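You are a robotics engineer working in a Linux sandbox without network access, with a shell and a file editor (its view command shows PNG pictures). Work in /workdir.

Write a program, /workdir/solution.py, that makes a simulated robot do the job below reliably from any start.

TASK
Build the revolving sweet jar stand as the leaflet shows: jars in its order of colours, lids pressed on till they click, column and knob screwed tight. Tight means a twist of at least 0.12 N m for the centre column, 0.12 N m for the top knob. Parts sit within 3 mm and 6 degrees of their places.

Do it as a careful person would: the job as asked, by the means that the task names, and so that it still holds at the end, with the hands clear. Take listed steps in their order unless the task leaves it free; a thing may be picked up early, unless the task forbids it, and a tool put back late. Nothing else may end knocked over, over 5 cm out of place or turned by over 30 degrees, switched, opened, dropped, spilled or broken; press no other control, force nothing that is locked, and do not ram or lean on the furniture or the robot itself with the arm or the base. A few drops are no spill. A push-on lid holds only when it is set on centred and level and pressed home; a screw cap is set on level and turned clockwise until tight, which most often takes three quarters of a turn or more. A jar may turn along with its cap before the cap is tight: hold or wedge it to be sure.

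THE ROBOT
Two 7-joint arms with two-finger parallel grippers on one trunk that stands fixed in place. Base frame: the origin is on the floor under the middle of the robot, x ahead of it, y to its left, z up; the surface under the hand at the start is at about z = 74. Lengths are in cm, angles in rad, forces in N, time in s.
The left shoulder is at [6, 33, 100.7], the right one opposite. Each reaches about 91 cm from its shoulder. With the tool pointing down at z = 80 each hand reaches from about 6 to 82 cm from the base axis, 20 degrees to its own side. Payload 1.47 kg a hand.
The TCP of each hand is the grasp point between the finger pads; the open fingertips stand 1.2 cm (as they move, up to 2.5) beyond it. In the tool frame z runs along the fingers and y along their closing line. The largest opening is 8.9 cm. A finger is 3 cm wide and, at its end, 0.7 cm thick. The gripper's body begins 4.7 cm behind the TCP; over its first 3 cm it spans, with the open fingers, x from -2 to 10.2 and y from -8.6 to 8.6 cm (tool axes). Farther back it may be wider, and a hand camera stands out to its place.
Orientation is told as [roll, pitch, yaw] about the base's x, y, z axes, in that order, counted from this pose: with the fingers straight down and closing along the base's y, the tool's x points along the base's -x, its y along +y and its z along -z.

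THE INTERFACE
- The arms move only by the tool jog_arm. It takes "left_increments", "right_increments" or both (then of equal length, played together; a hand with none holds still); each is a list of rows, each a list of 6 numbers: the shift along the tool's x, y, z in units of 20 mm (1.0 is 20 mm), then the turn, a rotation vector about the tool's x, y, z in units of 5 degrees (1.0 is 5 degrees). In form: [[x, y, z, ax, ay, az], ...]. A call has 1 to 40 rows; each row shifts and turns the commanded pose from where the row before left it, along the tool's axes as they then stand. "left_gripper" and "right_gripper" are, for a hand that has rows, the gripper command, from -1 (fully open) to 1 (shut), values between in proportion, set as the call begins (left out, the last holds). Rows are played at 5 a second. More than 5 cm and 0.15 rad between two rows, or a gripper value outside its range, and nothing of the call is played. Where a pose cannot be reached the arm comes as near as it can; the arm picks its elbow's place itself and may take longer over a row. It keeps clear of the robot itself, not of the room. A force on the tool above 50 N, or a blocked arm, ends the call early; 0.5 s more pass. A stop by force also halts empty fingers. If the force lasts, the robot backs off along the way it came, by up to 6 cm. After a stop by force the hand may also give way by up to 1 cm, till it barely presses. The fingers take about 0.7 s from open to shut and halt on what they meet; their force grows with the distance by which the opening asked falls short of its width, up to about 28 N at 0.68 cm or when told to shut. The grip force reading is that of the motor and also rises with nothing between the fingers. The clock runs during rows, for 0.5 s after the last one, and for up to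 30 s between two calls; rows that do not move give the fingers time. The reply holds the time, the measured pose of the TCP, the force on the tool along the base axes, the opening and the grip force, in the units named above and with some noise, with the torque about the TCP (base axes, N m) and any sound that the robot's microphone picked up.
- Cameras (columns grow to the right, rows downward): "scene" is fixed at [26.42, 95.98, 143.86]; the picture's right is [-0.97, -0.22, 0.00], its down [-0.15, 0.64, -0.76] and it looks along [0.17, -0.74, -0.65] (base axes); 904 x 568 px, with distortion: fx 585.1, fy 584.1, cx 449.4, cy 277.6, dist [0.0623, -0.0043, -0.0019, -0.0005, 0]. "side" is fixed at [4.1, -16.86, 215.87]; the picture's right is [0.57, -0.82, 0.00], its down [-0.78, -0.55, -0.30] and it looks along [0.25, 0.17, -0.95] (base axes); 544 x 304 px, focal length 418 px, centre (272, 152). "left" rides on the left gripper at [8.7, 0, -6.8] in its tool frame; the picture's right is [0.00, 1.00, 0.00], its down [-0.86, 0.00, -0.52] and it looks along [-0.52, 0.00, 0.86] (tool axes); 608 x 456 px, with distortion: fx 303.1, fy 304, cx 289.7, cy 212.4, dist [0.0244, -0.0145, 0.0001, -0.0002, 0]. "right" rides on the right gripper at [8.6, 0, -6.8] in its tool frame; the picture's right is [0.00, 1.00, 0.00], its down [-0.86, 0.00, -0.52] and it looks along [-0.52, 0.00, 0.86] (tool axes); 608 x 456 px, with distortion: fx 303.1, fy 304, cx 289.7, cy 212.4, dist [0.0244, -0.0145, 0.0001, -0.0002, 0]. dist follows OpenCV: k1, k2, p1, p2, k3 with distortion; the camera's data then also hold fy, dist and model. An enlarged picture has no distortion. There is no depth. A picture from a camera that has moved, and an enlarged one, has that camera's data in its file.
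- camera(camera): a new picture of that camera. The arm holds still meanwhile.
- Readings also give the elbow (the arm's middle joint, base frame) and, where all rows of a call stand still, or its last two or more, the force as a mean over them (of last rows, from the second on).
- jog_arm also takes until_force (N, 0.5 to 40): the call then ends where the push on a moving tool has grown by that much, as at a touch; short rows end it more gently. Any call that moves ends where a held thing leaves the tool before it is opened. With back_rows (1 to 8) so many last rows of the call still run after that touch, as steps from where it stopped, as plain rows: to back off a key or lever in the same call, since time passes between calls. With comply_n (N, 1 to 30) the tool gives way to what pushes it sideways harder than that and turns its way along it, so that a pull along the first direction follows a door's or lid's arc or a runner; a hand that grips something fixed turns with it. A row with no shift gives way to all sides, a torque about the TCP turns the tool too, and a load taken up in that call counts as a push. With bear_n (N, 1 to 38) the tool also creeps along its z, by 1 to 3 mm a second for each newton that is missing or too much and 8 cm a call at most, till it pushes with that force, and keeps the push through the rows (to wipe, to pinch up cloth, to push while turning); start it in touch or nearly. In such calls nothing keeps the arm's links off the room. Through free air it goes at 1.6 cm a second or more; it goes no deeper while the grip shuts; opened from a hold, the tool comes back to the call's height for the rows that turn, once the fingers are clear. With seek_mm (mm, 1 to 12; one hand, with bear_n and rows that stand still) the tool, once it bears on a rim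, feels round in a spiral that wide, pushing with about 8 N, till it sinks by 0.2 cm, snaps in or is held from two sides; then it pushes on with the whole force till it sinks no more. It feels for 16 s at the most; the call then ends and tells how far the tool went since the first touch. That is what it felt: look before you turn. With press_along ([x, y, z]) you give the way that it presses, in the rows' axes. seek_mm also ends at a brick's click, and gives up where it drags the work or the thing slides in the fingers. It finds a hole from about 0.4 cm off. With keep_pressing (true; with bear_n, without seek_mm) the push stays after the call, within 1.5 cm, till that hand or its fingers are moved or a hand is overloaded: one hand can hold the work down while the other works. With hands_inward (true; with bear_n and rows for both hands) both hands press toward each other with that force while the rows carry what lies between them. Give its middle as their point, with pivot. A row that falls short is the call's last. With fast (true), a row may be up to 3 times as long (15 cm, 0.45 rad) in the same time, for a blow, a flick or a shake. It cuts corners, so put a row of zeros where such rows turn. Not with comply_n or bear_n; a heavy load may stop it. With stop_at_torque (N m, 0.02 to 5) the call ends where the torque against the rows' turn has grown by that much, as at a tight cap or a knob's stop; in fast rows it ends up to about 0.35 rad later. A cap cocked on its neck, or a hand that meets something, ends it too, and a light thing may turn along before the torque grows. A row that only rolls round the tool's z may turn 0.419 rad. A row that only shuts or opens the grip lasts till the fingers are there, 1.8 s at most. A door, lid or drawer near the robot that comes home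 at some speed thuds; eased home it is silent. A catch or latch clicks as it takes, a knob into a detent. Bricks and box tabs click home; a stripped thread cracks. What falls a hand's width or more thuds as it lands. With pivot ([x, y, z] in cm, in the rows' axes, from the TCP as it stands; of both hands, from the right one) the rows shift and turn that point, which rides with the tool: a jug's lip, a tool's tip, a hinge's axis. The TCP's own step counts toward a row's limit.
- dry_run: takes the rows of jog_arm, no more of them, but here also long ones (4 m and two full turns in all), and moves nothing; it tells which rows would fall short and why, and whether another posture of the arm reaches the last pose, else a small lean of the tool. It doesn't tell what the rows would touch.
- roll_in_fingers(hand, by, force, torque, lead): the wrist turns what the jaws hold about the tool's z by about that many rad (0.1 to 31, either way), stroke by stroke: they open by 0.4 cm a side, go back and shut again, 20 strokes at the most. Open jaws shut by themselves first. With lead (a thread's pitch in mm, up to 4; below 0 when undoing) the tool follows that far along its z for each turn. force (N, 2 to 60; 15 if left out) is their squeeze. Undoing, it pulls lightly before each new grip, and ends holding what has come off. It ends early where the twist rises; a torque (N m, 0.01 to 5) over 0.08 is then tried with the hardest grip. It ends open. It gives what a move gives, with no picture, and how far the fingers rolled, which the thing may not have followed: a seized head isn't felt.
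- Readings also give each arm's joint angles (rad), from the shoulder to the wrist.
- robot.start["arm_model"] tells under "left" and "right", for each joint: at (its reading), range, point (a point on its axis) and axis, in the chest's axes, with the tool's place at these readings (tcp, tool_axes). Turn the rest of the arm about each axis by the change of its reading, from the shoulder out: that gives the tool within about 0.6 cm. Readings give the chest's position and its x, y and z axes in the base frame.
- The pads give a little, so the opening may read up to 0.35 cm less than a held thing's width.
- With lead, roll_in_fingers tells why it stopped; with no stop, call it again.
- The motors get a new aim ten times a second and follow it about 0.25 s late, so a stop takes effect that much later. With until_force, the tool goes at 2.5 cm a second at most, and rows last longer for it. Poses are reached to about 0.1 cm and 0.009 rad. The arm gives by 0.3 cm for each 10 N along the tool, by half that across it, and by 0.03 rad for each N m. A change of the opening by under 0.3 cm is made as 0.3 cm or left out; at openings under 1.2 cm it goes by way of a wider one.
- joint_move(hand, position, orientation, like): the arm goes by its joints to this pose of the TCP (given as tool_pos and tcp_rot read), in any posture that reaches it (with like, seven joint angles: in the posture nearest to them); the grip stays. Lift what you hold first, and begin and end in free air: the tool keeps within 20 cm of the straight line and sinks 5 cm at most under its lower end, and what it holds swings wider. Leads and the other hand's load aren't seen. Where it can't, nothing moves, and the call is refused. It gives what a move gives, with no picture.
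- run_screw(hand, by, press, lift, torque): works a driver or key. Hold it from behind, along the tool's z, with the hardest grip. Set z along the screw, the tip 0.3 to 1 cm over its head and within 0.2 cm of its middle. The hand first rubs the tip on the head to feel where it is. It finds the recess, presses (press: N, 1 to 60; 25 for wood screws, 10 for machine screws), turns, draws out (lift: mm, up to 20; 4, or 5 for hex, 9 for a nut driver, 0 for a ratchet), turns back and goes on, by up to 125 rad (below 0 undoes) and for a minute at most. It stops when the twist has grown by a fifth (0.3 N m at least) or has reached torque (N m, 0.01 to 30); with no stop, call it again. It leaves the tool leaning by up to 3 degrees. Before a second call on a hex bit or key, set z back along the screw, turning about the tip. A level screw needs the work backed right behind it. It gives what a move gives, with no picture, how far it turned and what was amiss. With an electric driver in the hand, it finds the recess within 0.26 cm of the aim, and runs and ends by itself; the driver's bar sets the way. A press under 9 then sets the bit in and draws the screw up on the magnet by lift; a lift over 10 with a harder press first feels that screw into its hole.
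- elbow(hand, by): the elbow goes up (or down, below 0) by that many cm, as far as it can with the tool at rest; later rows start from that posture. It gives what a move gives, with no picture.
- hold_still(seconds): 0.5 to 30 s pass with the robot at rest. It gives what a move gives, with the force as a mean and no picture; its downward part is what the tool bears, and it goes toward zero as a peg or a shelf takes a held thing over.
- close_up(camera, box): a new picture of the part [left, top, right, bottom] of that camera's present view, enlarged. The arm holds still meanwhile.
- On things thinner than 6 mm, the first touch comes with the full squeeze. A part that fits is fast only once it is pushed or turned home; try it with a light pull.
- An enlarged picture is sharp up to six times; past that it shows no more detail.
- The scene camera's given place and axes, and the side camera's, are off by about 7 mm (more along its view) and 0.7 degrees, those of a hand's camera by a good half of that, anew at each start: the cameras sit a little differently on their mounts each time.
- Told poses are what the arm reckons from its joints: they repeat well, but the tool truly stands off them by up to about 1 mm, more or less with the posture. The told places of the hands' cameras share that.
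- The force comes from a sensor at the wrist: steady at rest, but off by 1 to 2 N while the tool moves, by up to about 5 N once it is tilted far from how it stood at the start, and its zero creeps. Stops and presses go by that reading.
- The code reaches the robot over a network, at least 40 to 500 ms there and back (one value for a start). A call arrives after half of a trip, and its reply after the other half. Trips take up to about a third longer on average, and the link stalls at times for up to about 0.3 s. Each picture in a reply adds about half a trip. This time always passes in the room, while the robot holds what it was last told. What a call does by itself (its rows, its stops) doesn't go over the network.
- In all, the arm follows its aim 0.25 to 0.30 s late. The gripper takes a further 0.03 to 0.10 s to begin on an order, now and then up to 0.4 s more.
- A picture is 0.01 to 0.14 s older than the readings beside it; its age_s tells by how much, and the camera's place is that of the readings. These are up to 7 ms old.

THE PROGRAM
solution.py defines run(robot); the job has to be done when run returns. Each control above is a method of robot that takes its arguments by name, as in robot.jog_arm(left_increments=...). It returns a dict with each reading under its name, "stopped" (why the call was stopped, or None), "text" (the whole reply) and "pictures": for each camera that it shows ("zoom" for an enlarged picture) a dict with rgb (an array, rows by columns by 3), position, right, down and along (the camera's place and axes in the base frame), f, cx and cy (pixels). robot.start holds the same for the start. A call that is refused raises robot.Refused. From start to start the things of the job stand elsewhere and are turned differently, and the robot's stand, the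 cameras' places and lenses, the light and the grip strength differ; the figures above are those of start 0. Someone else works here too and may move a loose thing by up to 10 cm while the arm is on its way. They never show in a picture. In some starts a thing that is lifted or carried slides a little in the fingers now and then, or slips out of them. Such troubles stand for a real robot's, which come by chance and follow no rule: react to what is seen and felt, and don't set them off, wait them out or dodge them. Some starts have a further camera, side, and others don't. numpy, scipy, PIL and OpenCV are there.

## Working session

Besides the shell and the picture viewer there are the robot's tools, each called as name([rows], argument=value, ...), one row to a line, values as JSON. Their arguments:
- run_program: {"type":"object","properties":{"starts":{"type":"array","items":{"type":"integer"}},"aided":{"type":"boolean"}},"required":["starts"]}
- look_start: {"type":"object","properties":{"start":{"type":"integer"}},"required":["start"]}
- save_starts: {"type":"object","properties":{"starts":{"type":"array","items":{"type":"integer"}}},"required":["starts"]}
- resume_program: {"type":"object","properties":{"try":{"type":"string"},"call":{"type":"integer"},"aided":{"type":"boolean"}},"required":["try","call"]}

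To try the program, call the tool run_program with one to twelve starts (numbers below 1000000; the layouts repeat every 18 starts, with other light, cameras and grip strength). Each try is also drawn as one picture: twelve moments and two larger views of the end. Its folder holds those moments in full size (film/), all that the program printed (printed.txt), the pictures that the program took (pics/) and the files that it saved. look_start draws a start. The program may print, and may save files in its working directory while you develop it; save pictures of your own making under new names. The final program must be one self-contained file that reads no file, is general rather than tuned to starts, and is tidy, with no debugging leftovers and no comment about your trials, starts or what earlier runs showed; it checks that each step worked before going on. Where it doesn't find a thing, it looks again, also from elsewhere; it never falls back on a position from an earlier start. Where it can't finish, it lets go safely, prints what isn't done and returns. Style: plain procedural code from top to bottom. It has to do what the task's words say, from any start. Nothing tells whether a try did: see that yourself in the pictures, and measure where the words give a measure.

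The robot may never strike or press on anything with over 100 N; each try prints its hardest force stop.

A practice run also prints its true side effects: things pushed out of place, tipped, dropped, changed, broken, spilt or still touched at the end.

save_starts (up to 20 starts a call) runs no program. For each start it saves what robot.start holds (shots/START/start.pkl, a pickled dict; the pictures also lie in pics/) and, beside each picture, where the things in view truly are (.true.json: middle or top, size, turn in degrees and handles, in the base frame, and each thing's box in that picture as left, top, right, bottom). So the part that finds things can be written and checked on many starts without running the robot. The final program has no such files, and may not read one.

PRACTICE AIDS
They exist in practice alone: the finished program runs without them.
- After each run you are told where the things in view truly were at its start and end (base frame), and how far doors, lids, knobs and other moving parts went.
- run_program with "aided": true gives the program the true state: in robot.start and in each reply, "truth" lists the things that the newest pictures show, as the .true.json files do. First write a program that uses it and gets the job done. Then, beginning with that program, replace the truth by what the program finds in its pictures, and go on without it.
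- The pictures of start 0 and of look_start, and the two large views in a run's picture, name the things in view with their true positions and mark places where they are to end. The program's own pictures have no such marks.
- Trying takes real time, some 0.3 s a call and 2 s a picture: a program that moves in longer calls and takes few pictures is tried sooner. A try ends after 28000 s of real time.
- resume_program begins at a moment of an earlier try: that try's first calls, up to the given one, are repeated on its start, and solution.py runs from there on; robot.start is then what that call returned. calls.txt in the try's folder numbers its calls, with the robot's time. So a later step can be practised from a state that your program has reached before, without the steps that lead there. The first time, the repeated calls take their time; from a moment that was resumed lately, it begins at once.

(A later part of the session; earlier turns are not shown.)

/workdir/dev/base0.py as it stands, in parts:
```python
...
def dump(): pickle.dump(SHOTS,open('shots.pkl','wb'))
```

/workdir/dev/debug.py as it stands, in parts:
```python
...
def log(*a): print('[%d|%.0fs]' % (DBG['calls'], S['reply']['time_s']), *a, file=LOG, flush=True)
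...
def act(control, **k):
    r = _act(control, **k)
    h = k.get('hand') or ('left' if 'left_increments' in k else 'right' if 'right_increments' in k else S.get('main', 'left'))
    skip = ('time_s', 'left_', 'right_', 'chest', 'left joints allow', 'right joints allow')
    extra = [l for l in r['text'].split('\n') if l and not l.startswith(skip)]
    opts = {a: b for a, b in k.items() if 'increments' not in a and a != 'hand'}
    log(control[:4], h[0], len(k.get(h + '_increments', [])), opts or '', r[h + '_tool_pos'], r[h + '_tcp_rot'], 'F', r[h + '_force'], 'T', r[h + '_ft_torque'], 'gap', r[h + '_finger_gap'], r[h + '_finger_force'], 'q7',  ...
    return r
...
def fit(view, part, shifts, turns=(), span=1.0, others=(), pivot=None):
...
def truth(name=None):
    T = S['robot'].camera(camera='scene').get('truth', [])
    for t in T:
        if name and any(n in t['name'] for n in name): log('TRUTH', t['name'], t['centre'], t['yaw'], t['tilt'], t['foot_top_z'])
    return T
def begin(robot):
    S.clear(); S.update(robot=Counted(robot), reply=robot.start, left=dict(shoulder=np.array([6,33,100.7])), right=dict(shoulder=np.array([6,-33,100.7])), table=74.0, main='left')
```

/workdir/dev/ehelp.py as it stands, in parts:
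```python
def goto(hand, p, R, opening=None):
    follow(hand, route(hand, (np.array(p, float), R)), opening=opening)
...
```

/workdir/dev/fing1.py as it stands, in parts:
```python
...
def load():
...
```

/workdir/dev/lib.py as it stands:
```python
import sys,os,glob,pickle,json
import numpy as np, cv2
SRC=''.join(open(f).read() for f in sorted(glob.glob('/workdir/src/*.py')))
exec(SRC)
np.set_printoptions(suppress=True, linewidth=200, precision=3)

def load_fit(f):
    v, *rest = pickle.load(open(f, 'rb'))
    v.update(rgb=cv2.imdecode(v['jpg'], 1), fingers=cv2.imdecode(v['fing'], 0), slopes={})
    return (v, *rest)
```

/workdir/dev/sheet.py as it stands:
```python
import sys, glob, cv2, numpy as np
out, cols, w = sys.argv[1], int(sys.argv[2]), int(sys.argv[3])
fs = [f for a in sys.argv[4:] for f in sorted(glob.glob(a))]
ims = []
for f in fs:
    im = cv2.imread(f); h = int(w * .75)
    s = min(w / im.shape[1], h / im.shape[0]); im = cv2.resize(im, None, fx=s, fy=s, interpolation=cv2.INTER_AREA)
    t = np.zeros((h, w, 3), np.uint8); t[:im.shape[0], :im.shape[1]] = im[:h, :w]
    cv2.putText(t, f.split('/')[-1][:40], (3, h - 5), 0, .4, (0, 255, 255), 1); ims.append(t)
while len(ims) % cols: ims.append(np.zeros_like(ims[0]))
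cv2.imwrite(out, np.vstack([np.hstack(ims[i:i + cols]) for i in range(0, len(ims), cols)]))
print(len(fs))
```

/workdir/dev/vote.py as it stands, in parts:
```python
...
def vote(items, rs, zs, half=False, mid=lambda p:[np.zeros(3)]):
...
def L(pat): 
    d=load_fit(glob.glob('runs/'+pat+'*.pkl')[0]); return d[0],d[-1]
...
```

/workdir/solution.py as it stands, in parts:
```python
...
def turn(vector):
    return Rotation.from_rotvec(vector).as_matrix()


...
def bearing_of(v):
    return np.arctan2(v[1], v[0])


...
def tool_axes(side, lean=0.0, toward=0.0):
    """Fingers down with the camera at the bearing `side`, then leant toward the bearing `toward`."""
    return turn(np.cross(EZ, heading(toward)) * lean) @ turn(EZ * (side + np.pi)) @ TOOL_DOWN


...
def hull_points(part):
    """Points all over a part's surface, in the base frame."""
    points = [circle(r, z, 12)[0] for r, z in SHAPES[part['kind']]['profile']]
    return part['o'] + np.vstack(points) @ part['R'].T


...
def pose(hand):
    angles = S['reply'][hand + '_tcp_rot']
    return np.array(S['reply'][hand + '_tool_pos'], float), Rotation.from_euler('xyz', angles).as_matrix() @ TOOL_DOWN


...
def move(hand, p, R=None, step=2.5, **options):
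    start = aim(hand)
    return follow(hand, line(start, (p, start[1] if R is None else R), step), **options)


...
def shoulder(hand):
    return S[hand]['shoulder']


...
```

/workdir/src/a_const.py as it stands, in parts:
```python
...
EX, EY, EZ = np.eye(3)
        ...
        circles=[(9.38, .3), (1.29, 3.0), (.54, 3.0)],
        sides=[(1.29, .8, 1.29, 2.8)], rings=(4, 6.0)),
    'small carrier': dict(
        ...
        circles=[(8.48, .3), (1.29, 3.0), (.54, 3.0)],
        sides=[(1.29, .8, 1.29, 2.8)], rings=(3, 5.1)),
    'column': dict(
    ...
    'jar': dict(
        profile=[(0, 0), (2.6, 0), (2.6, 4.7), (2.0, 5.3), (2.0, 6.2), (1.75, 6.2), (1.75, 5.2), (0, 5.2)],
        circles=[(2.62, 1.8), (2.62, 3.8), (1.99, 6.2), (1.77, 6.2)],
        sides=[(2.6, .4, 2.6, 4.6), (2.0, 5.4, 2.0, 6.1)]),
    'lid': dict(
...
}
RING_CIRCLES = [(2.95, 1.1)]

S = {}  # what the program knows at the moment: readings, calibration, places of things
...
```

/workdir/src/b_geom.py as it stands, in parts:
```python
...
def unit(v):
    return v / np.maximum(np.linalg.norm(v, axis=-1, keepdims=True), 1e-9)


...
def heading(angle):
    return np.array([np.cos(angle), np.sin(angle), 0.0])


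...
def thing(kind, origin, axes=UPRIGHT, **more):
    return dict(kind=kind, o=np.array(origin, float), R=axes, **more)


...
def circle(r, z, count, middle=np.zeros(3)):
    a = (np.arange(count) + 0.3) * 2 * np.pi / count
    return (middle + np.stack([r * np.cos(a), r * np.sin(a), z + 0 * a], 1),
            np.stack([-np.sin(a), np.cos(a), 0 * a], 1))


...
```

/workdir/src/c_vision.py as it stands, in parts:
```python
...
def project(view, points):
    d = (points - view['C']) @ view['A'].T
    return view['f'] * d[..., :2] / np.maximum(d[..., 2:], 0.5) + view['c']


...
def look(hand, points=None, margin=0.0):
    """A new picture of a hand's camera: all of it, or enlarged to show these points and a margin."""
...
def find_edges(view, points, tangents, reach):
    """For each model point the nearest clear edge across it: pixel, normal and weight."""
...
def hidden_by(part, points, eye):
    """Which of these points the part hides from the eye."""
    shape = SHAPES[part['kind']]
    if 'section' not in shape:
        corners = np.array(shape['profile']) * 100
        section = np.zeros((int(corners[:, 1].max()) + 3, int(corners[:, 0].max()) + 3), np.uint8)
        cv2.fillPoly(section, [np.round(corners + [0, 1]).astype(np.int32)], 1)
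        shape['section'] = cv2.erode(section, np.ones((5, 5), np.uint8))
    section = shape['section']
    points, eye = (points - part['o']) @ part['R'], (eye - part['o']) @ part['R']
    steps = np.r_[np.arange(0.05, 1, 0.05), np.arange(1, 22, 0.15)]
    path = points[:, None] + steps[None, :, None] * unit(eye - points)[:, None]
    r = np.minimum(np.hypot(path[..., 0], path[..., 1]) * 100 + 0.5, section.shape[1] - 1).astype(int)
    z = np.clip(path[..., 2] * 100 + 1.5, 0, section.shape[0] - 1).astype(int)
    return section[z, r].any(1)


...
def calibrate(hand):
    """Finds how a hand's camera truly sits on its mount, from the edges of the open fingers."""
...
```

View /workdir/v/s.png

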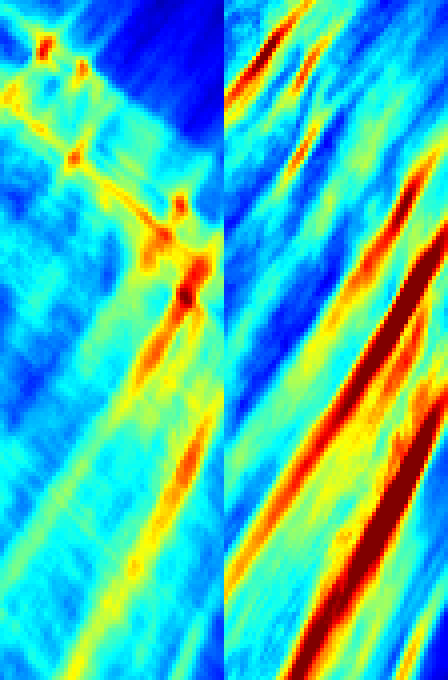

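```bash
cd /workdir && cat > dev/joint.py <<'EOF'
exec(open('dev/vote.py').read().split("if __name__")[0])
def joint(groups, circles, mids=None, extra0=(), its=(5,4,3,2.5,2,2), sig=0.15, hide=True):
    """groups: list of (list of (view,part), shift basis (scaled by sigma)); circles (r,z,mode) mode 0 all,1 near half"""
    n=len(circles); c0=np.array([c[:2] for c in circles],float).ravel()
    ng=[len(b) for _,b in groups]
    x=np.r_[c0,extra0,np.zeros(sum(ng))]; ne=len(extra0)
    def geo(x):
        out=[]; k=2*n+ne
        for (items,B),m in zip(groups,ng):
            d=x[k:k+m]@np.array(B); k+=m
            for view,part in items:
                for mid in (mids(part,x[2*n:2*n+ne]) if mids else [np.zeros(3)]):
                  for i,c in enumerate(circles):
                    P,T=circle(x[2*i],x[2*i+1],60,mid)
                    out.append((view,dict(part,o=part['o']+d),i,part['o']+d+P@part['R'].T,T@part['R'].T,P-mid,mid))
        return out
    for reach in its:
        tg=[]
        for view,part,i,P,T,Pl,mid in geo(x):
            e,nn,w=find_edges(view,P,T,reach)
            eye=(view['C']-part['o'])@part['R']-mid
            if circles[i][2]: w=w*(circles[i][2]*Pl[:,:2]@unit(eye[:2])>np.hypot(*Pl[0,:2])**2/np.hypot(*eye[:2])*circles[i][2])
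            px=np.clip(np.round(e).astype(int),0,[600,450]); w=w*(view['fingers'][px[:,1],px[:,0]]==0)*(np.abs(px-e).max(1)<1)
            tg.append((e,nn,w))
        def res(x): return [w*((project(g[0],g[3])-e)*nn).sum(1) for g,(e,nn,w) in zip(geo(x),tg)]
        x=least_squares(lambda x:np.r_[np.concatenate(res(x)),(x[:2*n]-c0)/sig,3*x[2*n+ne:]],x,loss='soft_l1',f_scale=reach/4,max_nfev=10).x
    G=geo(x); rr=res(x)
    for i in range(n):
        q=[np.sum((t[2]>.3)&(np.abs(r)<t[2]*1.0))/60 for g,t,r in zip(G,tg,rr) if g[2]==i]
        print('circle',np.round(x[2*i:2*i+2],3),np.round(q,2)[:14])
    print('extra',x[2*n:2*n+ne],'shifts',x[2*n+ne:])
    return x
if __name__=='__main__':
    items=[L('014_start0/f00%d'%k) for k in (1,2,3)]
    o=np.mean([p['o'] for v,p in items],0); items=[(v,dict(p,o=o)) for v,p in items]
    g=[(items,[.3*EX,.3*EY,.02*EZ])]
    for nm in ('013_start0/f001','013_start0/f003'):
        v,p=L(nm); R=v['R']
        g.append(([(v,thing('jar',v['p']+R@[0,0,4.8]))],[.3*R[:,0],.1*R[:,1],.05*R[:,2]]))
    joint(g,[(2.62,1.76,1),(2.62,3.55,1),(2.6,4.52,0),(1.75,6.05,0),(2.0,5.92,0),(1.97,5.0,0),(2.6,.2,1)],its=(9,7,5,4,3,2.5,2))
    items=[L('014_start0/f00%d'%k) for k in (5,8,9)]
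    g=[([it],[.03*EX,.03*EY,.02*EZ]) for it in items]
    joint(g,[(2.9,1.2,0),(2.68,1.0,0),(2.68,.3,-1),(3.1,1.2,0),(3.1,.3,1)],mids=lambda p,e:[e[0]*heading(k*2*np.pi/3) for k in range(3)],extra0=[5.18],its=(2,2,2,2))
EOF
time python3 dev/joint.py; python3 - <<'EOF'
import cv2,glob
f=sorted(glob.glob('/workdir/runs/011_start0/pics/*zoom.png')); print(f)
cv2.imwrite('/workdir/v/s.jpg',cv2.resize(cv2.imread('/workdir/runs/011_start0/pics/112_zoom.png')[:330,100:500],None,fx=2.5,fy=2.5,interpolation=cv2.INTER_CUBIC))
EOF
```

```text
circle [2.624 1.824] [0.32 0.23 0.32 0.03 0.05]
circle [2.589 3.418] [0.3  0.2  0.28 0.2  0.12]
circle [2.609 4.533] [0.87 0.23 0.68 0.17 0.18]
circle [1.742 6.064] [0.52 0.4  0.87 0.3  0.25]
circle [2.005 5.907] [0.85 0.35 0.65 0.3  0.2 ]
circle [1.947 4.982] [0.53 0.48 0.53 0.2  0.17]
circle [2.648 0.452] [0.13 0.18 0.07 0.25 0.17]
extra [] shifts [-0.023 -0.057  0.023 -0.121  0.06   0.407  0.069 -0.263 -0.147]
circle [2.896 1.155] [0.82 0.35 0.98 0.3  0.95 0.68 1.   0.87 1.  ]
circle [2.686 0.969] [0.78 0.3  0.75 0.27 0.72 0.58 0.93 0.73 0.85]
circle [2.711 0.295] [0.23 0.13 0.45 0.17 0.47 0.35 0.23 0.55 0.4 ]
circle [3.147 1.193] [0.5  0.42 0.38 0.37 0.55 0.3  0.7  0.43 0.6 ]
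circle [3.059 0.201] [0.12 0.3  0.13 0.3  0.17 0.2  0.3  0.02 0.3 ]
extra [5.187] shifts [ 0.085 -0.242  0.04  -0.139  0.189  0.057  0.147  0.308 -0.139]
['/workdir/runs/011_start0/pics/093_zoom.png', '/workdir/runs/011_start0/pics/094_zoom.png', '/workdir/runs/011_start0/pics/096_zoom.png', '/workdir/runs/011_start0/pics/097_zoom.png', '/workdir/runs/011_start0/pics/103_zoom.png', '/workdir/runs/011_start0/pics/108_zoom.png', '/workdir/runs/011_start0/pics/112_zoom.png', '/workdir/runs/011_start0/pics/117_zoom.png', '/workdir/runs/011_start0/pics/118_zoom.png', '/workdir/runs/011_start0/pics/124_zoom.png', '/workdir/runs/011_start0/pics/126_zoom.png', '/workdir/runs/011_start0/pics/128_zoom.png', '/workdir/runs/011_start0/pics/146_zoom.png', '/workdir/runs/011_start0/pics/149_zoom.png']
real	0m2.843s
user	0m4.970s
sys	0m0.120s
```

View /workdir/v/s.jpg

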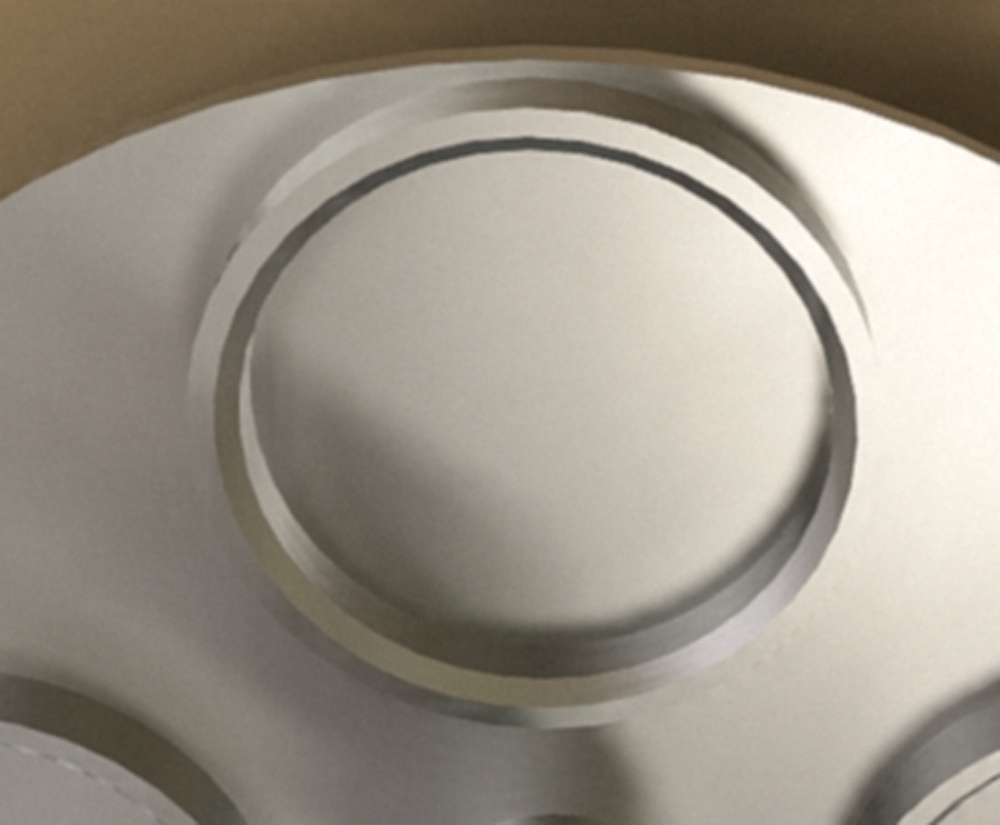

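```bash
cd /workdir && python3 - <<'EOF'
s=open('src/a_const.py').read()
s=s.replace("rings=(4, 6.0)","rings=(4, 6.1)").replace("rings=(3, 5.1)","rings=(3, 5.2)").replace("RING_CIRCLES = [(2.95, 1.1)]","RING_CIRCLES = [(2.9, 1.2), (2.69, 1.0)]")
s=s.replace("""        profile=[(0, 0), (2.6, 0), (2.6, 4.7), (2.0, 5.3), (2.0, 6.2), (1.75, 6.2), (1.75, 5.2), (0, 5.2)],
        circles=[(2.62, 1.8), (2.62, 3.8), (1.99, 6.2), (1.77, 6.2)],
        sides=[(2.6, .4, 2.6, 4.6), (2.0, 5.4, 2.0, 6.1)]),""","""        profile=[(0, 0), (2.6, 0), (2.6, 4.6), (2.0, 5.1), (2.0, 6.2), (1.75, 6.2), (1.75, 4.6), (0, 4.6)],
        circles=[(2.62, 1.9), (2.62, 3.55), (2.6, 4.6), (2.0, 6.0), (1.75, 6.17)],
        sides=[(2.6, .4, 2.6, 4.5)]),""")
open('src/a_const.py','w').write(s)
s=open('src/c_vision.py').read()
s=s.replace("np.ones((5, 5), np.uint8))","np.ones((9, 9), np.uint8))")
open('src/c_vision.py','w').write(s)
EOF
cat > dev/e10.py <<'EOF'
def run(robot):
    begin(robot)
    T = {t['name']: t for t in truth()}
    act('hold_still', seconds=0.5)
    out = dict(views=[], cal={}, foot=[], raw=[])
    def keep(v): return dict({k: x for k, x in v.items() if k not in ('slopes', 'dark')}, slopes={})
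    for h, s in (('right', -1), ('left', 1)):
        sh = shoulder(h)
        spots = [(42, -12), (42, 12), (38, 38)] if h == 'left' else [(42, -22), (40, 2)]
        if h == 'right':
            p, R = pose(h)
            move(h, np.array([42, -12, 110.]), turn(EY * -0.62) @ R)
            wide = robot.camera(camera=h)['pictures'][h]
            cv2.imwrite('leafwide.jpg', wide['rgb'][..., ::-1])
            cv2.imwrite('leaf.png', robot.close_up(camera=h, box=[130, 60, 450, 300])['pictures']['zoom']['rgb'][..., ::-1])
        for i, (x, y) in enumerate(spots):
            goto(h, [sh[0] + x, sh[1] + s * y, 108], tool_axes(s * np.pi / 2))
            if i == 0:
                out['cal'][h] = calibrate(h), dict(S[h]); log('cal', h, out['cal'][h][0], S[h]['offset'] * [1, 1, 1, 100, 100, 100])
            out['views'].append(keep(look(h)))
    h = 'left'
    foot = thing('foot', [*T['jar stand foot']['centre'][:2], 74]) if 'jar stand foot' in T else None
    if foot:
        az = bearing_of(foot['o'] - shoulder(h))
        goto(h, foot['o'] + 25 * EZ, tool_axes(az + 2))
        for a, z in ((2.0, 18), (0, 25), (-2.0, 18)):
            goto(h, foot['o'] + z * EZ, tool_axes(az + a))
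            v = look(h, hull_points(foot), 1.0)
            foot = fit(v, foot, [EX, EY, .3 * EZ])
            out['foot'].append((keep(v), foot))
    pickle.dump(out, open('survey.pkl', 'wb'))
EOF
cat src/*.py dev/debug.py dev/ehelp.py dev/e10.py > solution.py
```

```text
(no output)
```

run_program(starts=[1,2,3,4,5,6,8,9], aided=true)

```text
start 1: the program ran to its end; ended at 47 s after 28 calls; force stops 0; side effects: none; picture: runs/015_start1/film.png
truly, at the start (base frame, cm): jar stand foot middle [40.1, 21.6, 77.8], turned -93.0 degrees; thrust bearing middle [64.7, 35.5, 74.5], turned 47.0 degrees; large jar carrier middle [43.8, 46.4, 75.5], turned -89.0 degrees; red sweet jar middle [26.0, 75.2, 77.1], turned 38.0 degrees; yellow sweet jar middle [28.0, -5.1, 77.1], turned -88.0 degrees; green sweet jar middle [28.1, 49.2, 77.1], turned -69.0 degrees; purple sweet jar middle [44.7, -17.0, 77.1], turned 156.0 degrees; thrust bearing middle [55.7, -13.2, 74.5], turned 59.0 degrees; small jar carrier middle [46.2, -0.5, 75.5], turned -86.0 degrees; orange sweet jar middle [36.8, 61.8, 77.1], turned -47.0 degrees; blue sweet jar middle [31.1, -21.4, 77.1], turned -91.0 degrees; white sweet jar middle [45.0, -26.9, 77.1], turned 75.0 degrees; centre column middle [55.1, 21.0, 75.6], turned 74.0 degrees; top knob middle [61.4, -5.5, 75.3], turned 26.0 degrees; jar lid middle [65.1, 63.3, 75.3], turned 121.0 degrees; jar lid middle [26.4, 39.6, 75.3], turned 20.0 degrees
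truly, at the end (base frame, cm): jar stand foot middle [40.1, 21.6, 77.8], turned -93.0 degrees; thrust bearing middle [64.7, 35.5, 74.5], turned 47.0 degrees; large jar carrier middle [43.8, 46.4, 75.5], turned -89.0 degrees; red sweet jar middle [26.0, 75.2, 77.1], turned 38.0 degrees; yellow sweet jar middle [28.0, -5.1, 77.1], turned -88.0 degrees; green sweet jar middle [28.1, 49.2, 77.1], turned -69.0 degrees; purple sweet jar middle [44.7, -17.0, 77.1], turned 156.0 degrees; thrust bearing middle [55.7, -13.2, 74.5], turned 59.0 degrees; small jar carrier middle [46.2, -0.5, 75.5], turned -86.0 degrees; orange sweet jar middle [36.8, 61.8, 77.1], turned -47.0 degrees; blue sweet jar middle [31.1, -21.4, 77.1], turned -91.0 degrees; white sweet jar middle [45.0, -26.9, 77.1], turned 75.0 degrees; centre column middle [55.1, 21.0, 75.6], turned 74.0 degrees; top knob middle [61.4, -5.5, 75.3], turned 26.0 degrees; jar lid middle [65.1, 63.3, 75.3], turned 121.0 degrees; jar lid middle [26.4, 39.6, 75.3], turned 20.0 degrees

start 2: the program ran to its end; ended at 42 s after 28 calls; force stops 0; side effects: none; picture: runs/015_start2/film.png
truly, at the start (base frame, cm): jar stand foot middle [56.0, 21.6, 77.8], turned -91.0 degrees; thrust bearing middle [63.6, 59.1, 74.5], turned 68.0 degrees; large jar carrier middle [60.0, 45.0, 75.5], turned -89.0 degrees; red sweet jar middle [55.3, 62.9, 77.1], turned -13.0 degrees; yellow sweet jar middle [40.8, -2.9, 77.1], turned -91.0 degrees; green sweet jar middle [45.2, 51.2, 77.1], turned -175.0 degrees; purple sweet jar middle [43.3, -20.4, 77.1], turned 42.0 degrees; thrust bearing middle [77.8, 40.1, 74.5], turned 34.0 degrees; small jar carrier middle [65.1, -5.8, 75.5], turned -56.0 degrees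; orange sweet jar middle [52.8, 76.0, 77.1], turned -64.0 degrees; blue sweet jar middle [44.0, -11.1, 77.1], turned 72.0 degrees; white sweet jar middle [71.3, -26.6, 77.1], turned 142.0 degrees; centre column middle [70.6, 14.6, 75.6], turned -136.0 degrees; top knob middle [48.6, -2.3, 75.3], turned 30.0 degrees; jar lid middle [43.2, 64.5, 75.3], turned 27.0 degrees; jar lid middle [41.0, 35.5, 75.3], turned -116.0 degrees
truly, at the end (base frame, cm): jar stand foot middle [56.0, 21.6, 77.8], turned -91.0 degrees; thrust bearing middle [63.6, 59.1, 74.5], turned 68.0 degrees; large jar carrier middle [60.0, 45.0, 75.5], turned -89.0 degrees; red sweet jar middle [55.3, 62.9, 77.1], turned -13.0 degrees; yellow sweet jar middle [40.8, -2.9, 77.1], turned -91.0 degrees; green sweet jar middle [45.2, 51.2, 77.1], turned -175.0 degrees; purple sweet jar middle [43.3, -20.4, 77.1], turned 42.0 degrees; thrust bearing middle [77.8, 40.1, 74.5], turned 34.0 degrees; small jar carrier middle [65.1, -5.8, 75.5], turned -56.0 degrees; orange sweet jar middle [52.8, 76.0, 77.1], turned -64.0 degrees; blue sweet jar middle [44.0, -11.1, 77.1], turned 72.0 degrees; white sweet jar middle [71.3, -26.6, 77.1], turned 142.0 degrees; centre column middle [70.6, 14.6, 75.6], turned -136.0 degrees; top knob middle [48.6, -2.3, 75.3], turned 30.0 degrees; jar lid middle [43.2, 64.5, 75.3], turned 27.0 degrees; jar lid middle [41.0, 35.5, 75.3], turned -116.0 degrees

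start 3: the program ran to its end; ended at 56 s after 28 calls; force stops 0; side effects: none; picture: runs/015_start3/film.png
truly, at the start (base frame, cm): jar stand foot middle [47.9, 17.0, 77.8], turned -92.0 degrees; thrust bearing middle [71.0, 39.3, 74.5], turned 33.0 degrees; large jar carrier middle [49.2, 40.0, 75.5], turned -90.0 degrees; red sweet jar middle [55.2, 58.2, 77.1], turned 35.0 degrees; yellow sweet jar middle [35.8, -0.6, 77.1], turned -92.0 degrees; green sweet jar middle [43.1, 60.2, 77.1], turned 17.0 degrees; purple sweet jar middle [38.0, -21.2, 77.1], turned 96.0 degrees; thrust bearing middle [66.5, 3.9, 74.5], turned 127.0 degrees; small jar carrier middle [49.6, -0.9, 75.5], turned -88.0 degrees; orange sweet jar middle [34.7, 47.3, 77.1], turned -16.0 degrees; blue sweet jar middle [45.4, -17.6, 77.1], turned -81.0 degrees; white sweet jar middle [47.1, -26.3, 77.1], turned 139.0 degrees; centre column middle [66.8, 29.9, 75.6], turned -149.0 degrees; top knob middle [66.9, 19.0, 75.3], turned -11.0 degrees; jar lid middle [77.6, 48.4, 75.3], turned 106.0 degrees; jar lid middle [34.8, 32.7, 75.3], turned 120.0 degrees
truly, at the end (base frame, cm): jar stand foot middle [47.9, 17.0, 77.8], turned -92.0 degrees; thrust bearing middle [71.0, 39.3, 74.5], turned 33.0 degrees; large jar carrier middle [49.2, 40.0, 75.5], turned -90.0 degrees; red sweet jar middle [55.2, 58.2, 77.1], turned 35.0 degrees; yellow sweet jar middle [35.8, -0.6, 77.1], turned -92.0 degrees; green sweet jar middle [43.1, 60.2, 77.1], turned 17.0 degrees; purple sweet jar middle [38.0, -21.2, 77.1], turned 96.0 degrees; thrust bearing middle [66.5, 3.9, 74.5], turned 127.0 degrees; small jar carrier middle [49.6, -0.9, 75.5], turned -88.0 degrees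; orange sweet jar middle [34.7, 47.3, 77.1], turned -16.0 degrees; blue sweet jar middle [45.4, -17.6, 77.1], turned -81.0 degrees; white sweet jar middle [47.1, -26.3, 77.1], turned 139.0 degrees; centre column middle [66.8, 29.9, 75.6], turned -149.0 degrees; top knob middle [66.9, 19.0, 75.3], turned -11.0 degrees; jar lid middle [77.6, 48.4, 75.3], turned 106.0 degrees; jar lid middle [34.8, 32.7, 75.3], turned 120.0 degrees

start 4: the program ran to its end; ended at 42 s after 28 calls; force stops 0; side effects: none; picture: runs/015_start4/film.png
truly, at the start (base frame, cm): jar stand foot middle [41.1, 25.2, 77.8], turned -56.0 degrees; thrust bearing middle [53.1, 64.5, 74.5], turned -168.0 degrees; large jar carrier middle [43.3, 48.5, 75.5], turned -90.0 degrees; red sweet jar middle [46.3, 63.0, 77.1], turned 28.0 degrees; yellow sweet jar middle [23.9, 10.4, 77.1], turned 28.0 degrees; green sweet jar middle [25.4, 59.0, 77.1], turned -87.0 degrees; purple sweet jar middle [27.5, -15.6, 77.1], turned -33.0 degrees; thrust bearing middle [57.2, 13.8, 74.5], turned 39.0 degrees; small jar carrier middle [41.1, 0.5, 75.5], turned -89.0 degrees; orange sweet jar middle [27.4, 50.5, 77.1], turned -94.0 degrees; blue sweet jar middle [62.1, -5.0, 77.1], turned 57.0 degrees; white sweet jar middle [39.7, -22.5, 77.1], turned 99.0 degrees; centre column middle [59.5, 43.5, 75.6], turned -48.0 degrees; top knob middle [25.9, 30.6, 75.3], turned -59.0 degrees; jar lid middle [64.8, 55.6, 75.3], turned 9.0 degrees; jar lid middle [35.5, 67.6, 75.3], turned 94.0 degrees
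truly, at the end (base frame, cm): jar stand foot middle [41.1, 25.2, 77.8], turned -56.0 degrees; thrust bearing middle [53.1, 64.5, 74.5], turned -168.0 degrees; large jar carrier middle [43.3, 48.5, 75.5], turned -90.0 degrees; red sweet jar middle [46.3, 63.0, 77.1], turned 28.0 degrees; yellow sweet jar middle [23.9, 10.4, 77.1], turned 28.0 degrees; green sweet jar middle [25.4, 59.0, 77.1], turned -87.0 degrees; purple sweet jar middle [27.5, -15.6, 77.1], turned -33.0 degrees; thrust bearing middle [57.2, 13.8, 74.5], turned 39.0 degrees; small jar carrier middle [41.1, 0.5, 75.5], turned -89.0 degrees; orange sweet jar middle [27.4, 50.5, 77.1], turned -94.0 degrees; blue sweet jar middle [62.1, -5.0, 77.1], turned 57.0 degrees; white sweet jar middle [39.7, -22.5, 77.1], turned 99.0 degrees; centre column middle [59.5, 43.5, 75.6], turned -48.0 degrees; top knob middle [25.9, 30.6, 75.3], turned -59.0 degrees; jar lid middle [64.8, 55.6, 75.3], turned 9.0 degrees; jar lid middle [35.5, 67.6, 75.3], turned 94.0 degrees

start 5: the program ran to its end; ended at 47 s after 28 calls; force stops 0; side effects: none; picture: runs/015_start5/film.png
truly, at the start (base frame, cm): jar stand foot middle [54.8, 28.7, 77.8], turned -105.0 degrees; thrust bearing middle [71.8, 37.5, 74.5], turned -162.0 degrees; large jar carrier middle [58.3, 48.5, 75.5], turned -90.0 degrees; red sweet jar middle [79.1, 55.0, 77.1], turned 24.0 degrees; yellow sweet jar middle [54.8, -27.6, 77.1], turned 168.0 degrees; green sweet jar middle [49.3, 73.4, 77.1], turned 2.0 degrees; purple sweet jar middle [48.1, 5.6, 77.1], turned 104.0 degrees; thrust bearing middle [67.9, -12.4, 74.5], turned -166.0 degrees; small jar carrier middle [64.3, 1.7, 75.5], turned -108.0 degrees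; orange sweet jar middle [40.0, 46.3, 77.1], turned -35.0 degrees; blue sweet jar middle [41.2, -12.6, 77.1], turned 85.0 degrees; white sweet jar middle [45.0, -21.6, 77.1], turned 172.0 degrees; centre column middle [71.3, 23.9, 75.6], turned 108.0 degrees; top knob middle [71.3, 46.8, 75.3], turned -5.0 degrees; jar lid middle [42.2, 68.8, 75.3], turned -166.0 degrees; jar lid middle [37.5, 38.0, 75.3], turned -20.0 degrees
truly, at the end (base frame, cm): jar stand foot middle [54.8, 28.7, 77.8], turned -105.0 degrees; thrust bearing middle [71.8, 37.5, 74.5], turned -162.0 degrees; large jar carrier middle [58.3, 48.5, 75.5], turned -90.0 degrees; red sweet jar middle [79.1, 55.0, 77.1], turned 24.0 degrees; yellow sweet jar middle [54.8, -27.6, 77.1], turned 168.0 degrees; green sweet jar middle [49.3, 73.4, 77.1], turned 2.0 degrees; purple sweet jar middle [48.1, 5.6, 77.1], turned 104.0 degrees; thrust bearing middle [67.9, -12.4, 74.5], turned -166.0 degrees; small jar carrier middle [64.3, 1.7, 75.5], turned -108.0 degrees; orange sweet jar middle [40.0, 46.3, 77.1], turned -35.0 degrees; blue sweet jar middle [41.2, -12.6, 77.1], turned 85.0 degrees; white sweet jar middle [45.0, -21.6, 77.1], turned 172.0 degrees; centre column middle [71.3, 23.9, 75.6], turned 108.0 degrees; top knob middle [71.3, 46.8, 75.3], turned -5.0 degrees; jar lid middle [42.2, 68.8, 75.3], turned -166.0 degrees; jar lid middle [37.5, 38.0, 75.3], turned -20.0 degrees

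start 6: the program ran to its end; ended at 51 s after 28 calls; force stops 0; side effects: none; picture: runs/015_start6/film.png
truly, at the start (base frame, cm): jar stand foot middle [41.3, 18.5, 77.8], turned 90.0 degrees; thrust bearing middle [45.6, 4.9, 74.5], turned -39.0 degrees; large jar carrier middle [42.4, 37.2, 75.5], turned -91.0 degrees; red sweet jar middle [47.2, 62.0, 77.1], turned 19.0 degrees; yellow sweet jar middle [25.8, -6.5, 77.1], turned -139.0 degrees; green sweet jar middle [35.4, 56.4, 77.1], turned 77.0 degrees; purple sweet jar middle [39.6, -32.9, 77.1], turned -31.0 degrees; thrust bearing middle [53.9, 11.7, 74.5], turned -175.0 degrees; small jar carrier middle [43.9, -11.4, 75.5], turned -2.0 degrees; orange sweet jar middle [26.5, 37.9, 77.1], turned -147.0 degrees; blue sweet jar middle [28.8, -16.2, 77.1], turned -33.0 degrees; white sweet jar middle [53.4, -31.6, 77.1], turned 93.0 degrees; centre column middle [56.9, 21.1, 75.6], turned 169.0 degrees; top knob middle [62.5, 34.1, 75.3], turned -28.0 degrees; jar lid middle [30.5, 66.6, 75.3], turned 178.0 degrees; jar lid middle [27.1, 26.7, 75.3], turned 141.0 degrees
truly, at the end (base frame, cm): jar stand foot middle [41.3, 18.5, 77.8], turned 90.0 degrees; thrust bearing middle [45.6, 4.9, 74.5], turned -39.0 degrees; large jar carrier middle [42.4, 37.2, 75.5], turned -91.0 degrees; red sweet jar middle [47.2, 62.0, 77.1], turned 19.0 degrees; yellow sweet jar middle [25.8, -6.5, 77.1], turned -139.0 degrees; green sweet jar middle [35.4, 56.4, 77.1], turned 77.0 degrees; purple sweet jar middle [39.6, -32.9, 77.1], turned -31.0 degrees; thrust bearing middle [53.9, 11.7, 74.5], turned -175.0 degrees; small jar carrier middle [43.9, -11.4, 75.5], turned -2.0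 degrees; orange sweet jar middle [26.5, 37.9, 77.1], turned -147.0 degrees; blue sweet jar middle [28.8, -16.2, 77.1], turned -33.0 degrees; white sweet jar middle [53.4, -31.6, 77.1], turned 93.0 degrees; centre column middle [56.9, 21.1, 75.6], turned 169.0 degrees; top knob middle [62.5, 34.1, 75.3], turned -28.0 degrees; jar lid middle [30.5, 66.6, 75.3], turned 178.0 degrees; jar lid middle [27.1, 26.7, 75.3], turned 141.0 degrees

start 8: the program ran to its end; ended at 52 s after 28 calls; force stops 0; side effects: none; picture: runs/015_start8/film.png
truly, at the start (base frame, cm): jar stand foot middle [45.4, 22.5, 77.8], turned -53.0 degrees; thrust bearing middle [70.4, 14.2, 74.5], turned -55.0 degrees; large jar carrier middle [47.7, 51.9, 75.5], turned -98.0 degrees; red sweet jar middle [31.3, 72.5, 77.1], turned 156.0 degrees; yellow sweet jar middle [33.1, 1.9, 77.1], turned 106.0 degrees; green sweet jar middle [31.3, 58.9, 77.1], turned 157.0 degrees; purple sweet jar middle [62.3, 0.9, 77.1], turned 121.0 degrees; thrust bearing middle [64.2, 15.1, 74.5], turned 48.0 degrees; small jar carrier middle [47.6, -4.7, 75.5], turned 90.0 degrees; orange sweet jar middle [30.3, 48.0, 77.1], turned -107.0 degrees; blue sweet jar middle [34.5, -9.5, 77.1], turned -9.0 degrees; white sweet jar middle [40.3, -19.5, 77.1], turned 169.0 degrees; centre column middle [67.0, 28.4, 75.6], turned 92.0 degrees; top knob middle [61.5, 28.3, 75.3], turned 93.0 degrees; jar lid middle [39.4, 68.7, 75.3], turned 77.0 degrees; jar lid middle [32.6, 38.8, 75.3], turned -83.0 degrees
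truly, at the end (base frame, cm): jar stand foot middle [45.4, 22.5, 77.8], turned -53.0 degrees; thrust bearing middle [70.4, 14.2, 74.5], turned -55.0 degrees; large jar carrier middle [47.7, 51.9, 75.5], turned -98.0 degrees; red sweet jar middle [31.3, 72.5, 77.1], turned 156.0 degrees; yellow sweet jar middle [33.1, 1.9, 77.1], turned 106.0 degrees; green sweet jar middle [31.3, 58.9, 77.1], turned 157.0 degrees; purple sweet jar middle [62.3, 0.9, 77.1], turned 121.0 degrees; thrust bearing middle [64.2, 15.1, 74.5], turned 48.0 degrees; small jar carrier middle [47.6, -4.7, 75.5], turned 90.0 degrees; orange sweet jar middle [30.3, 48.0, 77.1], turned -107.0 degrees; blue sweet jar middle [34.5, -9.5, 77.1], turned -9.0 degrees; white sweet jar middle [40.3, -19.5, 77.1], turned 169.0 degrees; centre column middle [67.0, 28.4, 75.6], turned 92.0 degrees; top knob middle [61.5, 28.3, 75.3], turned 93.0 degrees; jar lid middle [39.4, 68.7, 75.3], turned 77.0 degrees; jar lid middle [32.6, 38.8, 75.3], turned -83.0 degrees

start 9: the program ran to its end; ended at 42 s after 28 calls; force stops 0; side effects: none; picture: runs/015_start9/film.png
truly, at the start (base frame, cm): jar stand foot middle [44.6, 24.7, 77.8], turned -97.0 degrees; thrust bearing middle [60.4, 60.2, 74.5], turned 58.0 degrees; large jar carrier middle [47.0, 53.3, 75.5], turned -93.0 degrees; red sweet jar middle [35.5, 73.2, 77.1], turned -92.0 degrees; yellow sweet jar middle [29.8, 2.7, 77.1], turned -83.0 degrees; green sweet jar middle [30.8, 59.0, 77.1], turned 71.0 degrees; purple sweet jar middle [34.7, -21.6, 77.1], turned -38.0 degrees; thrust bearing middle [66.3, 13.9, 74.5], turned -37.0 degrees; small jar carrier middle [48.3, 1.5, 75.5], turned -90.0 degrees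; orange sweet jar middle [28.6, 49.3, 77.1], turned 40.0 degrees; blue sweet jar middle [30.4, -7.3, 77.1], turned -22.0 degrees; white sweet jar middle [48.1, -18.5, 77.1], turned 127.0 degrees; centre column middle [65.6, 8.0, 75.6], turned 51.0 degrees; top knob middle [58.3, 25.1, 75.3], turned -1.0 degrees; jar lid middle [43.9, 70.7, 75.3], turned -160.0 degrees; jar lid middle [35.9, 37.5, 75.3], turned -56.0 degrees
truly, at the end (base frame, cm): jar stand foot middle [44.6, 24.7, 77.8], turned -97.0 degrees; thrust bearing middle [60.4, 60.2, 74.5], turned 58.0 degrees; large jar carrier middle [47.0, 53.3, 75.5], turned -93.0 degrees; red sweet jar middle [35.5, 73.2, 77.1], turned -92.0 degrees; yellow sweet jar middle [29.8, 2.7, 77.1], turned -83.0 degrees; green sweet jar middle [30.8, 59.0, 77.1], turned 71.0 degrees; purple sweet jar middle [34.7, -21.6, 77.1], turned -38.0 degrees; thrust bearing middle [66.3, 13.9, 74.5], turned -37.0 degrees; small jar carrier middle [48.3, 1.5, 75.5], turned -90.0 degrees; orange sweet jar middle [28.6, 49.3, 77.1], turned 40.0 degrees; blue sweet jar middle [30.4, -7.3, 77.1], turned -22.0 degrees; white sweet jar middle [48.1, -18.5, 77.1], turned 127.0 degrees; centre column middle [65.6, 8.0, 75.6], turned 51.0 degrees; top knob middle [58.3, 25.1, 75.3], turned -1.0 degrees; jar lid middle [43.9, 70.7, 75.3], turned -160.0 degrees; jar lid middle [35.9, 37.5, 75.3], turned -56.0 degrees
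```

```bash
cd /workdir; grep -h " cal \|fit " runs/015_*/log.txt | cut -c1-100 | sed 's/ d \[.*//'; python3 dev/sheet.py v/s.jpg 4 480 'runs/015_start*/leaf.png'; python3 - <<'EOF'
import pickle,cv2,numpy as np
rows=[]
for s in (1,2,5):
    d=pickle.load(open(f'/workdir/runs/015_start{s}/survey.pkl','rb'))
    rows.append(np.hstack([cv2.resize(v['rgb'][...,::-1],(400,300),interpolation=cv2.INTER_AREA) for v in d['views']]))
cv2.imwrite('/workdir/v/s2.jpg',np.vstack(rows))
EOF
```

```text
[7|13s] cal right 0.8205128205128205 [-0.07 -0.21  0.14  0.16 -0.41  0.27]
[14|25s] cal left 0.8589743589743589 [ 0.18 -0.13  0.18 -0.91 -0.05 -1.01]
[22|38s] fit f001_c22_foot o [40.06 21.63 73.98]
[24|42s] fit f002_c24_foot o [39.96 21.62 74.01]
[26|46s] fit f003_c26_foot o [40.05 21.76 73.98]
[7|12s] cal right 0.8333333333333334 [-0.08  0.03 -0.06  0.32  0.22  0.23]
[14|22s] cal left 0.8910256410256411 [-0.31  0.32 -0.2   0.11  0.28 -0.26]
[22|34s] fit f001_c22_foot o [56.06 21.63 74.02]
[24|38s] fit f002_c24_foot o [56.06 21.49 74.  ]
[26|42s] fit f003_c26_foot o [55.96 21.55 74.03]
[7|14s] cal right 0.9230769230769231 [-0.19 -0.13 -0.68 -0.29  0.57 -0.31]
[14|29s] cal left 0.8461538461538461 [-0.42 -0.2   0.13  0.42  0.32 -0.03]
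[22|45s] fit f001_c22_foot o [47.86 17.06 74.01]
[24|50s] fit f002_c24_foot o [47.83 16.96 73.99]
[26|55s] fit f003_c26_foot o [47.76 17.06 73.98]
[7|12s] cal right 0.8782051282051282 [ 0.05  0.16  0.32  0.09 -0.05  0.5 ]
[14|23s] cal left 0.9102564102564102 [ 0.25 -0.32 -0.9  -0.67  0.47  0.2 ]
[22|34s] fit f001_c22_foot o [41.03 25.22 74.01]
[24|38s] fit f002_c24_foot o [41.01 25.25 74.01]
[26|42s] fit f003_c26_foot o [41.04 25.24 74.01]
[7|13s] cal right 0.9230769230769231 [-0.06  0.13 -0.5  -0.27  0.26 -0.33]
[14|25s] cal left 0.9102564102564102 [ 0.06 -0.12 -1.49  0.32  0.07 -0.07]
[22|37s] fit f001_c22_foot o [54.79 28.58 74.12]
[24|42s] fit f002_c24_foot o [54.87 28.49 74.07]
[26|46s] fit f003_c26_foot o [54.78 28.5  74.07]
[7|13s] cal right 0.7756410256410257 [ 0.14  0.38  0.36  0.27 -0.64 -0.32]
[14|26s] cal left 0.8461538461538461 [ 0.24  0.09 -0.23  0.59 -0.6  -0.04]
[22|42s] fit f001_c22_foot o [41.35 18.41 74.08]
[24|46s] fit f002_c24_foot o [41.29 18.41 74.06]
[26|51s] fit f003_c26_foot o [41.31 18.44 74.09]
[7|14s] cal right 0.8461538461538461 [ 0.22  0.26  0.37  0.5  -0.48  0.21]
[14|27s] cal left 0.8910256410256411 [-0.2   0.22  0.15 -0.02  0.03 -0.3 ]
[22|42s] fit f001_c22_foot o [45.36 22.42 74.03]
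[24|47s] fit f002_c24_foot o [45.3  22.39 74.02]
[26|51s] fit f003_c26_foot o [45.36 22.46 74.02]
[7|12s] cal right 0.9038461538461539 [ 0.07  0.06  0.04 -0.19 -0.01  0.53]
[14|23s] cal left 0.75 [ 0.05 -0.22 -0.09 -0.54  0.05 -0.37]
[22|34s] fit f001_c22_foot o [44.54 24.65 73.97]
[24|38s] fit f002_c24_foot o [44.49 24.72 73.96]
[26|42s] fit f003_c26_foot o [44.59 24.75 73.98]
8
```

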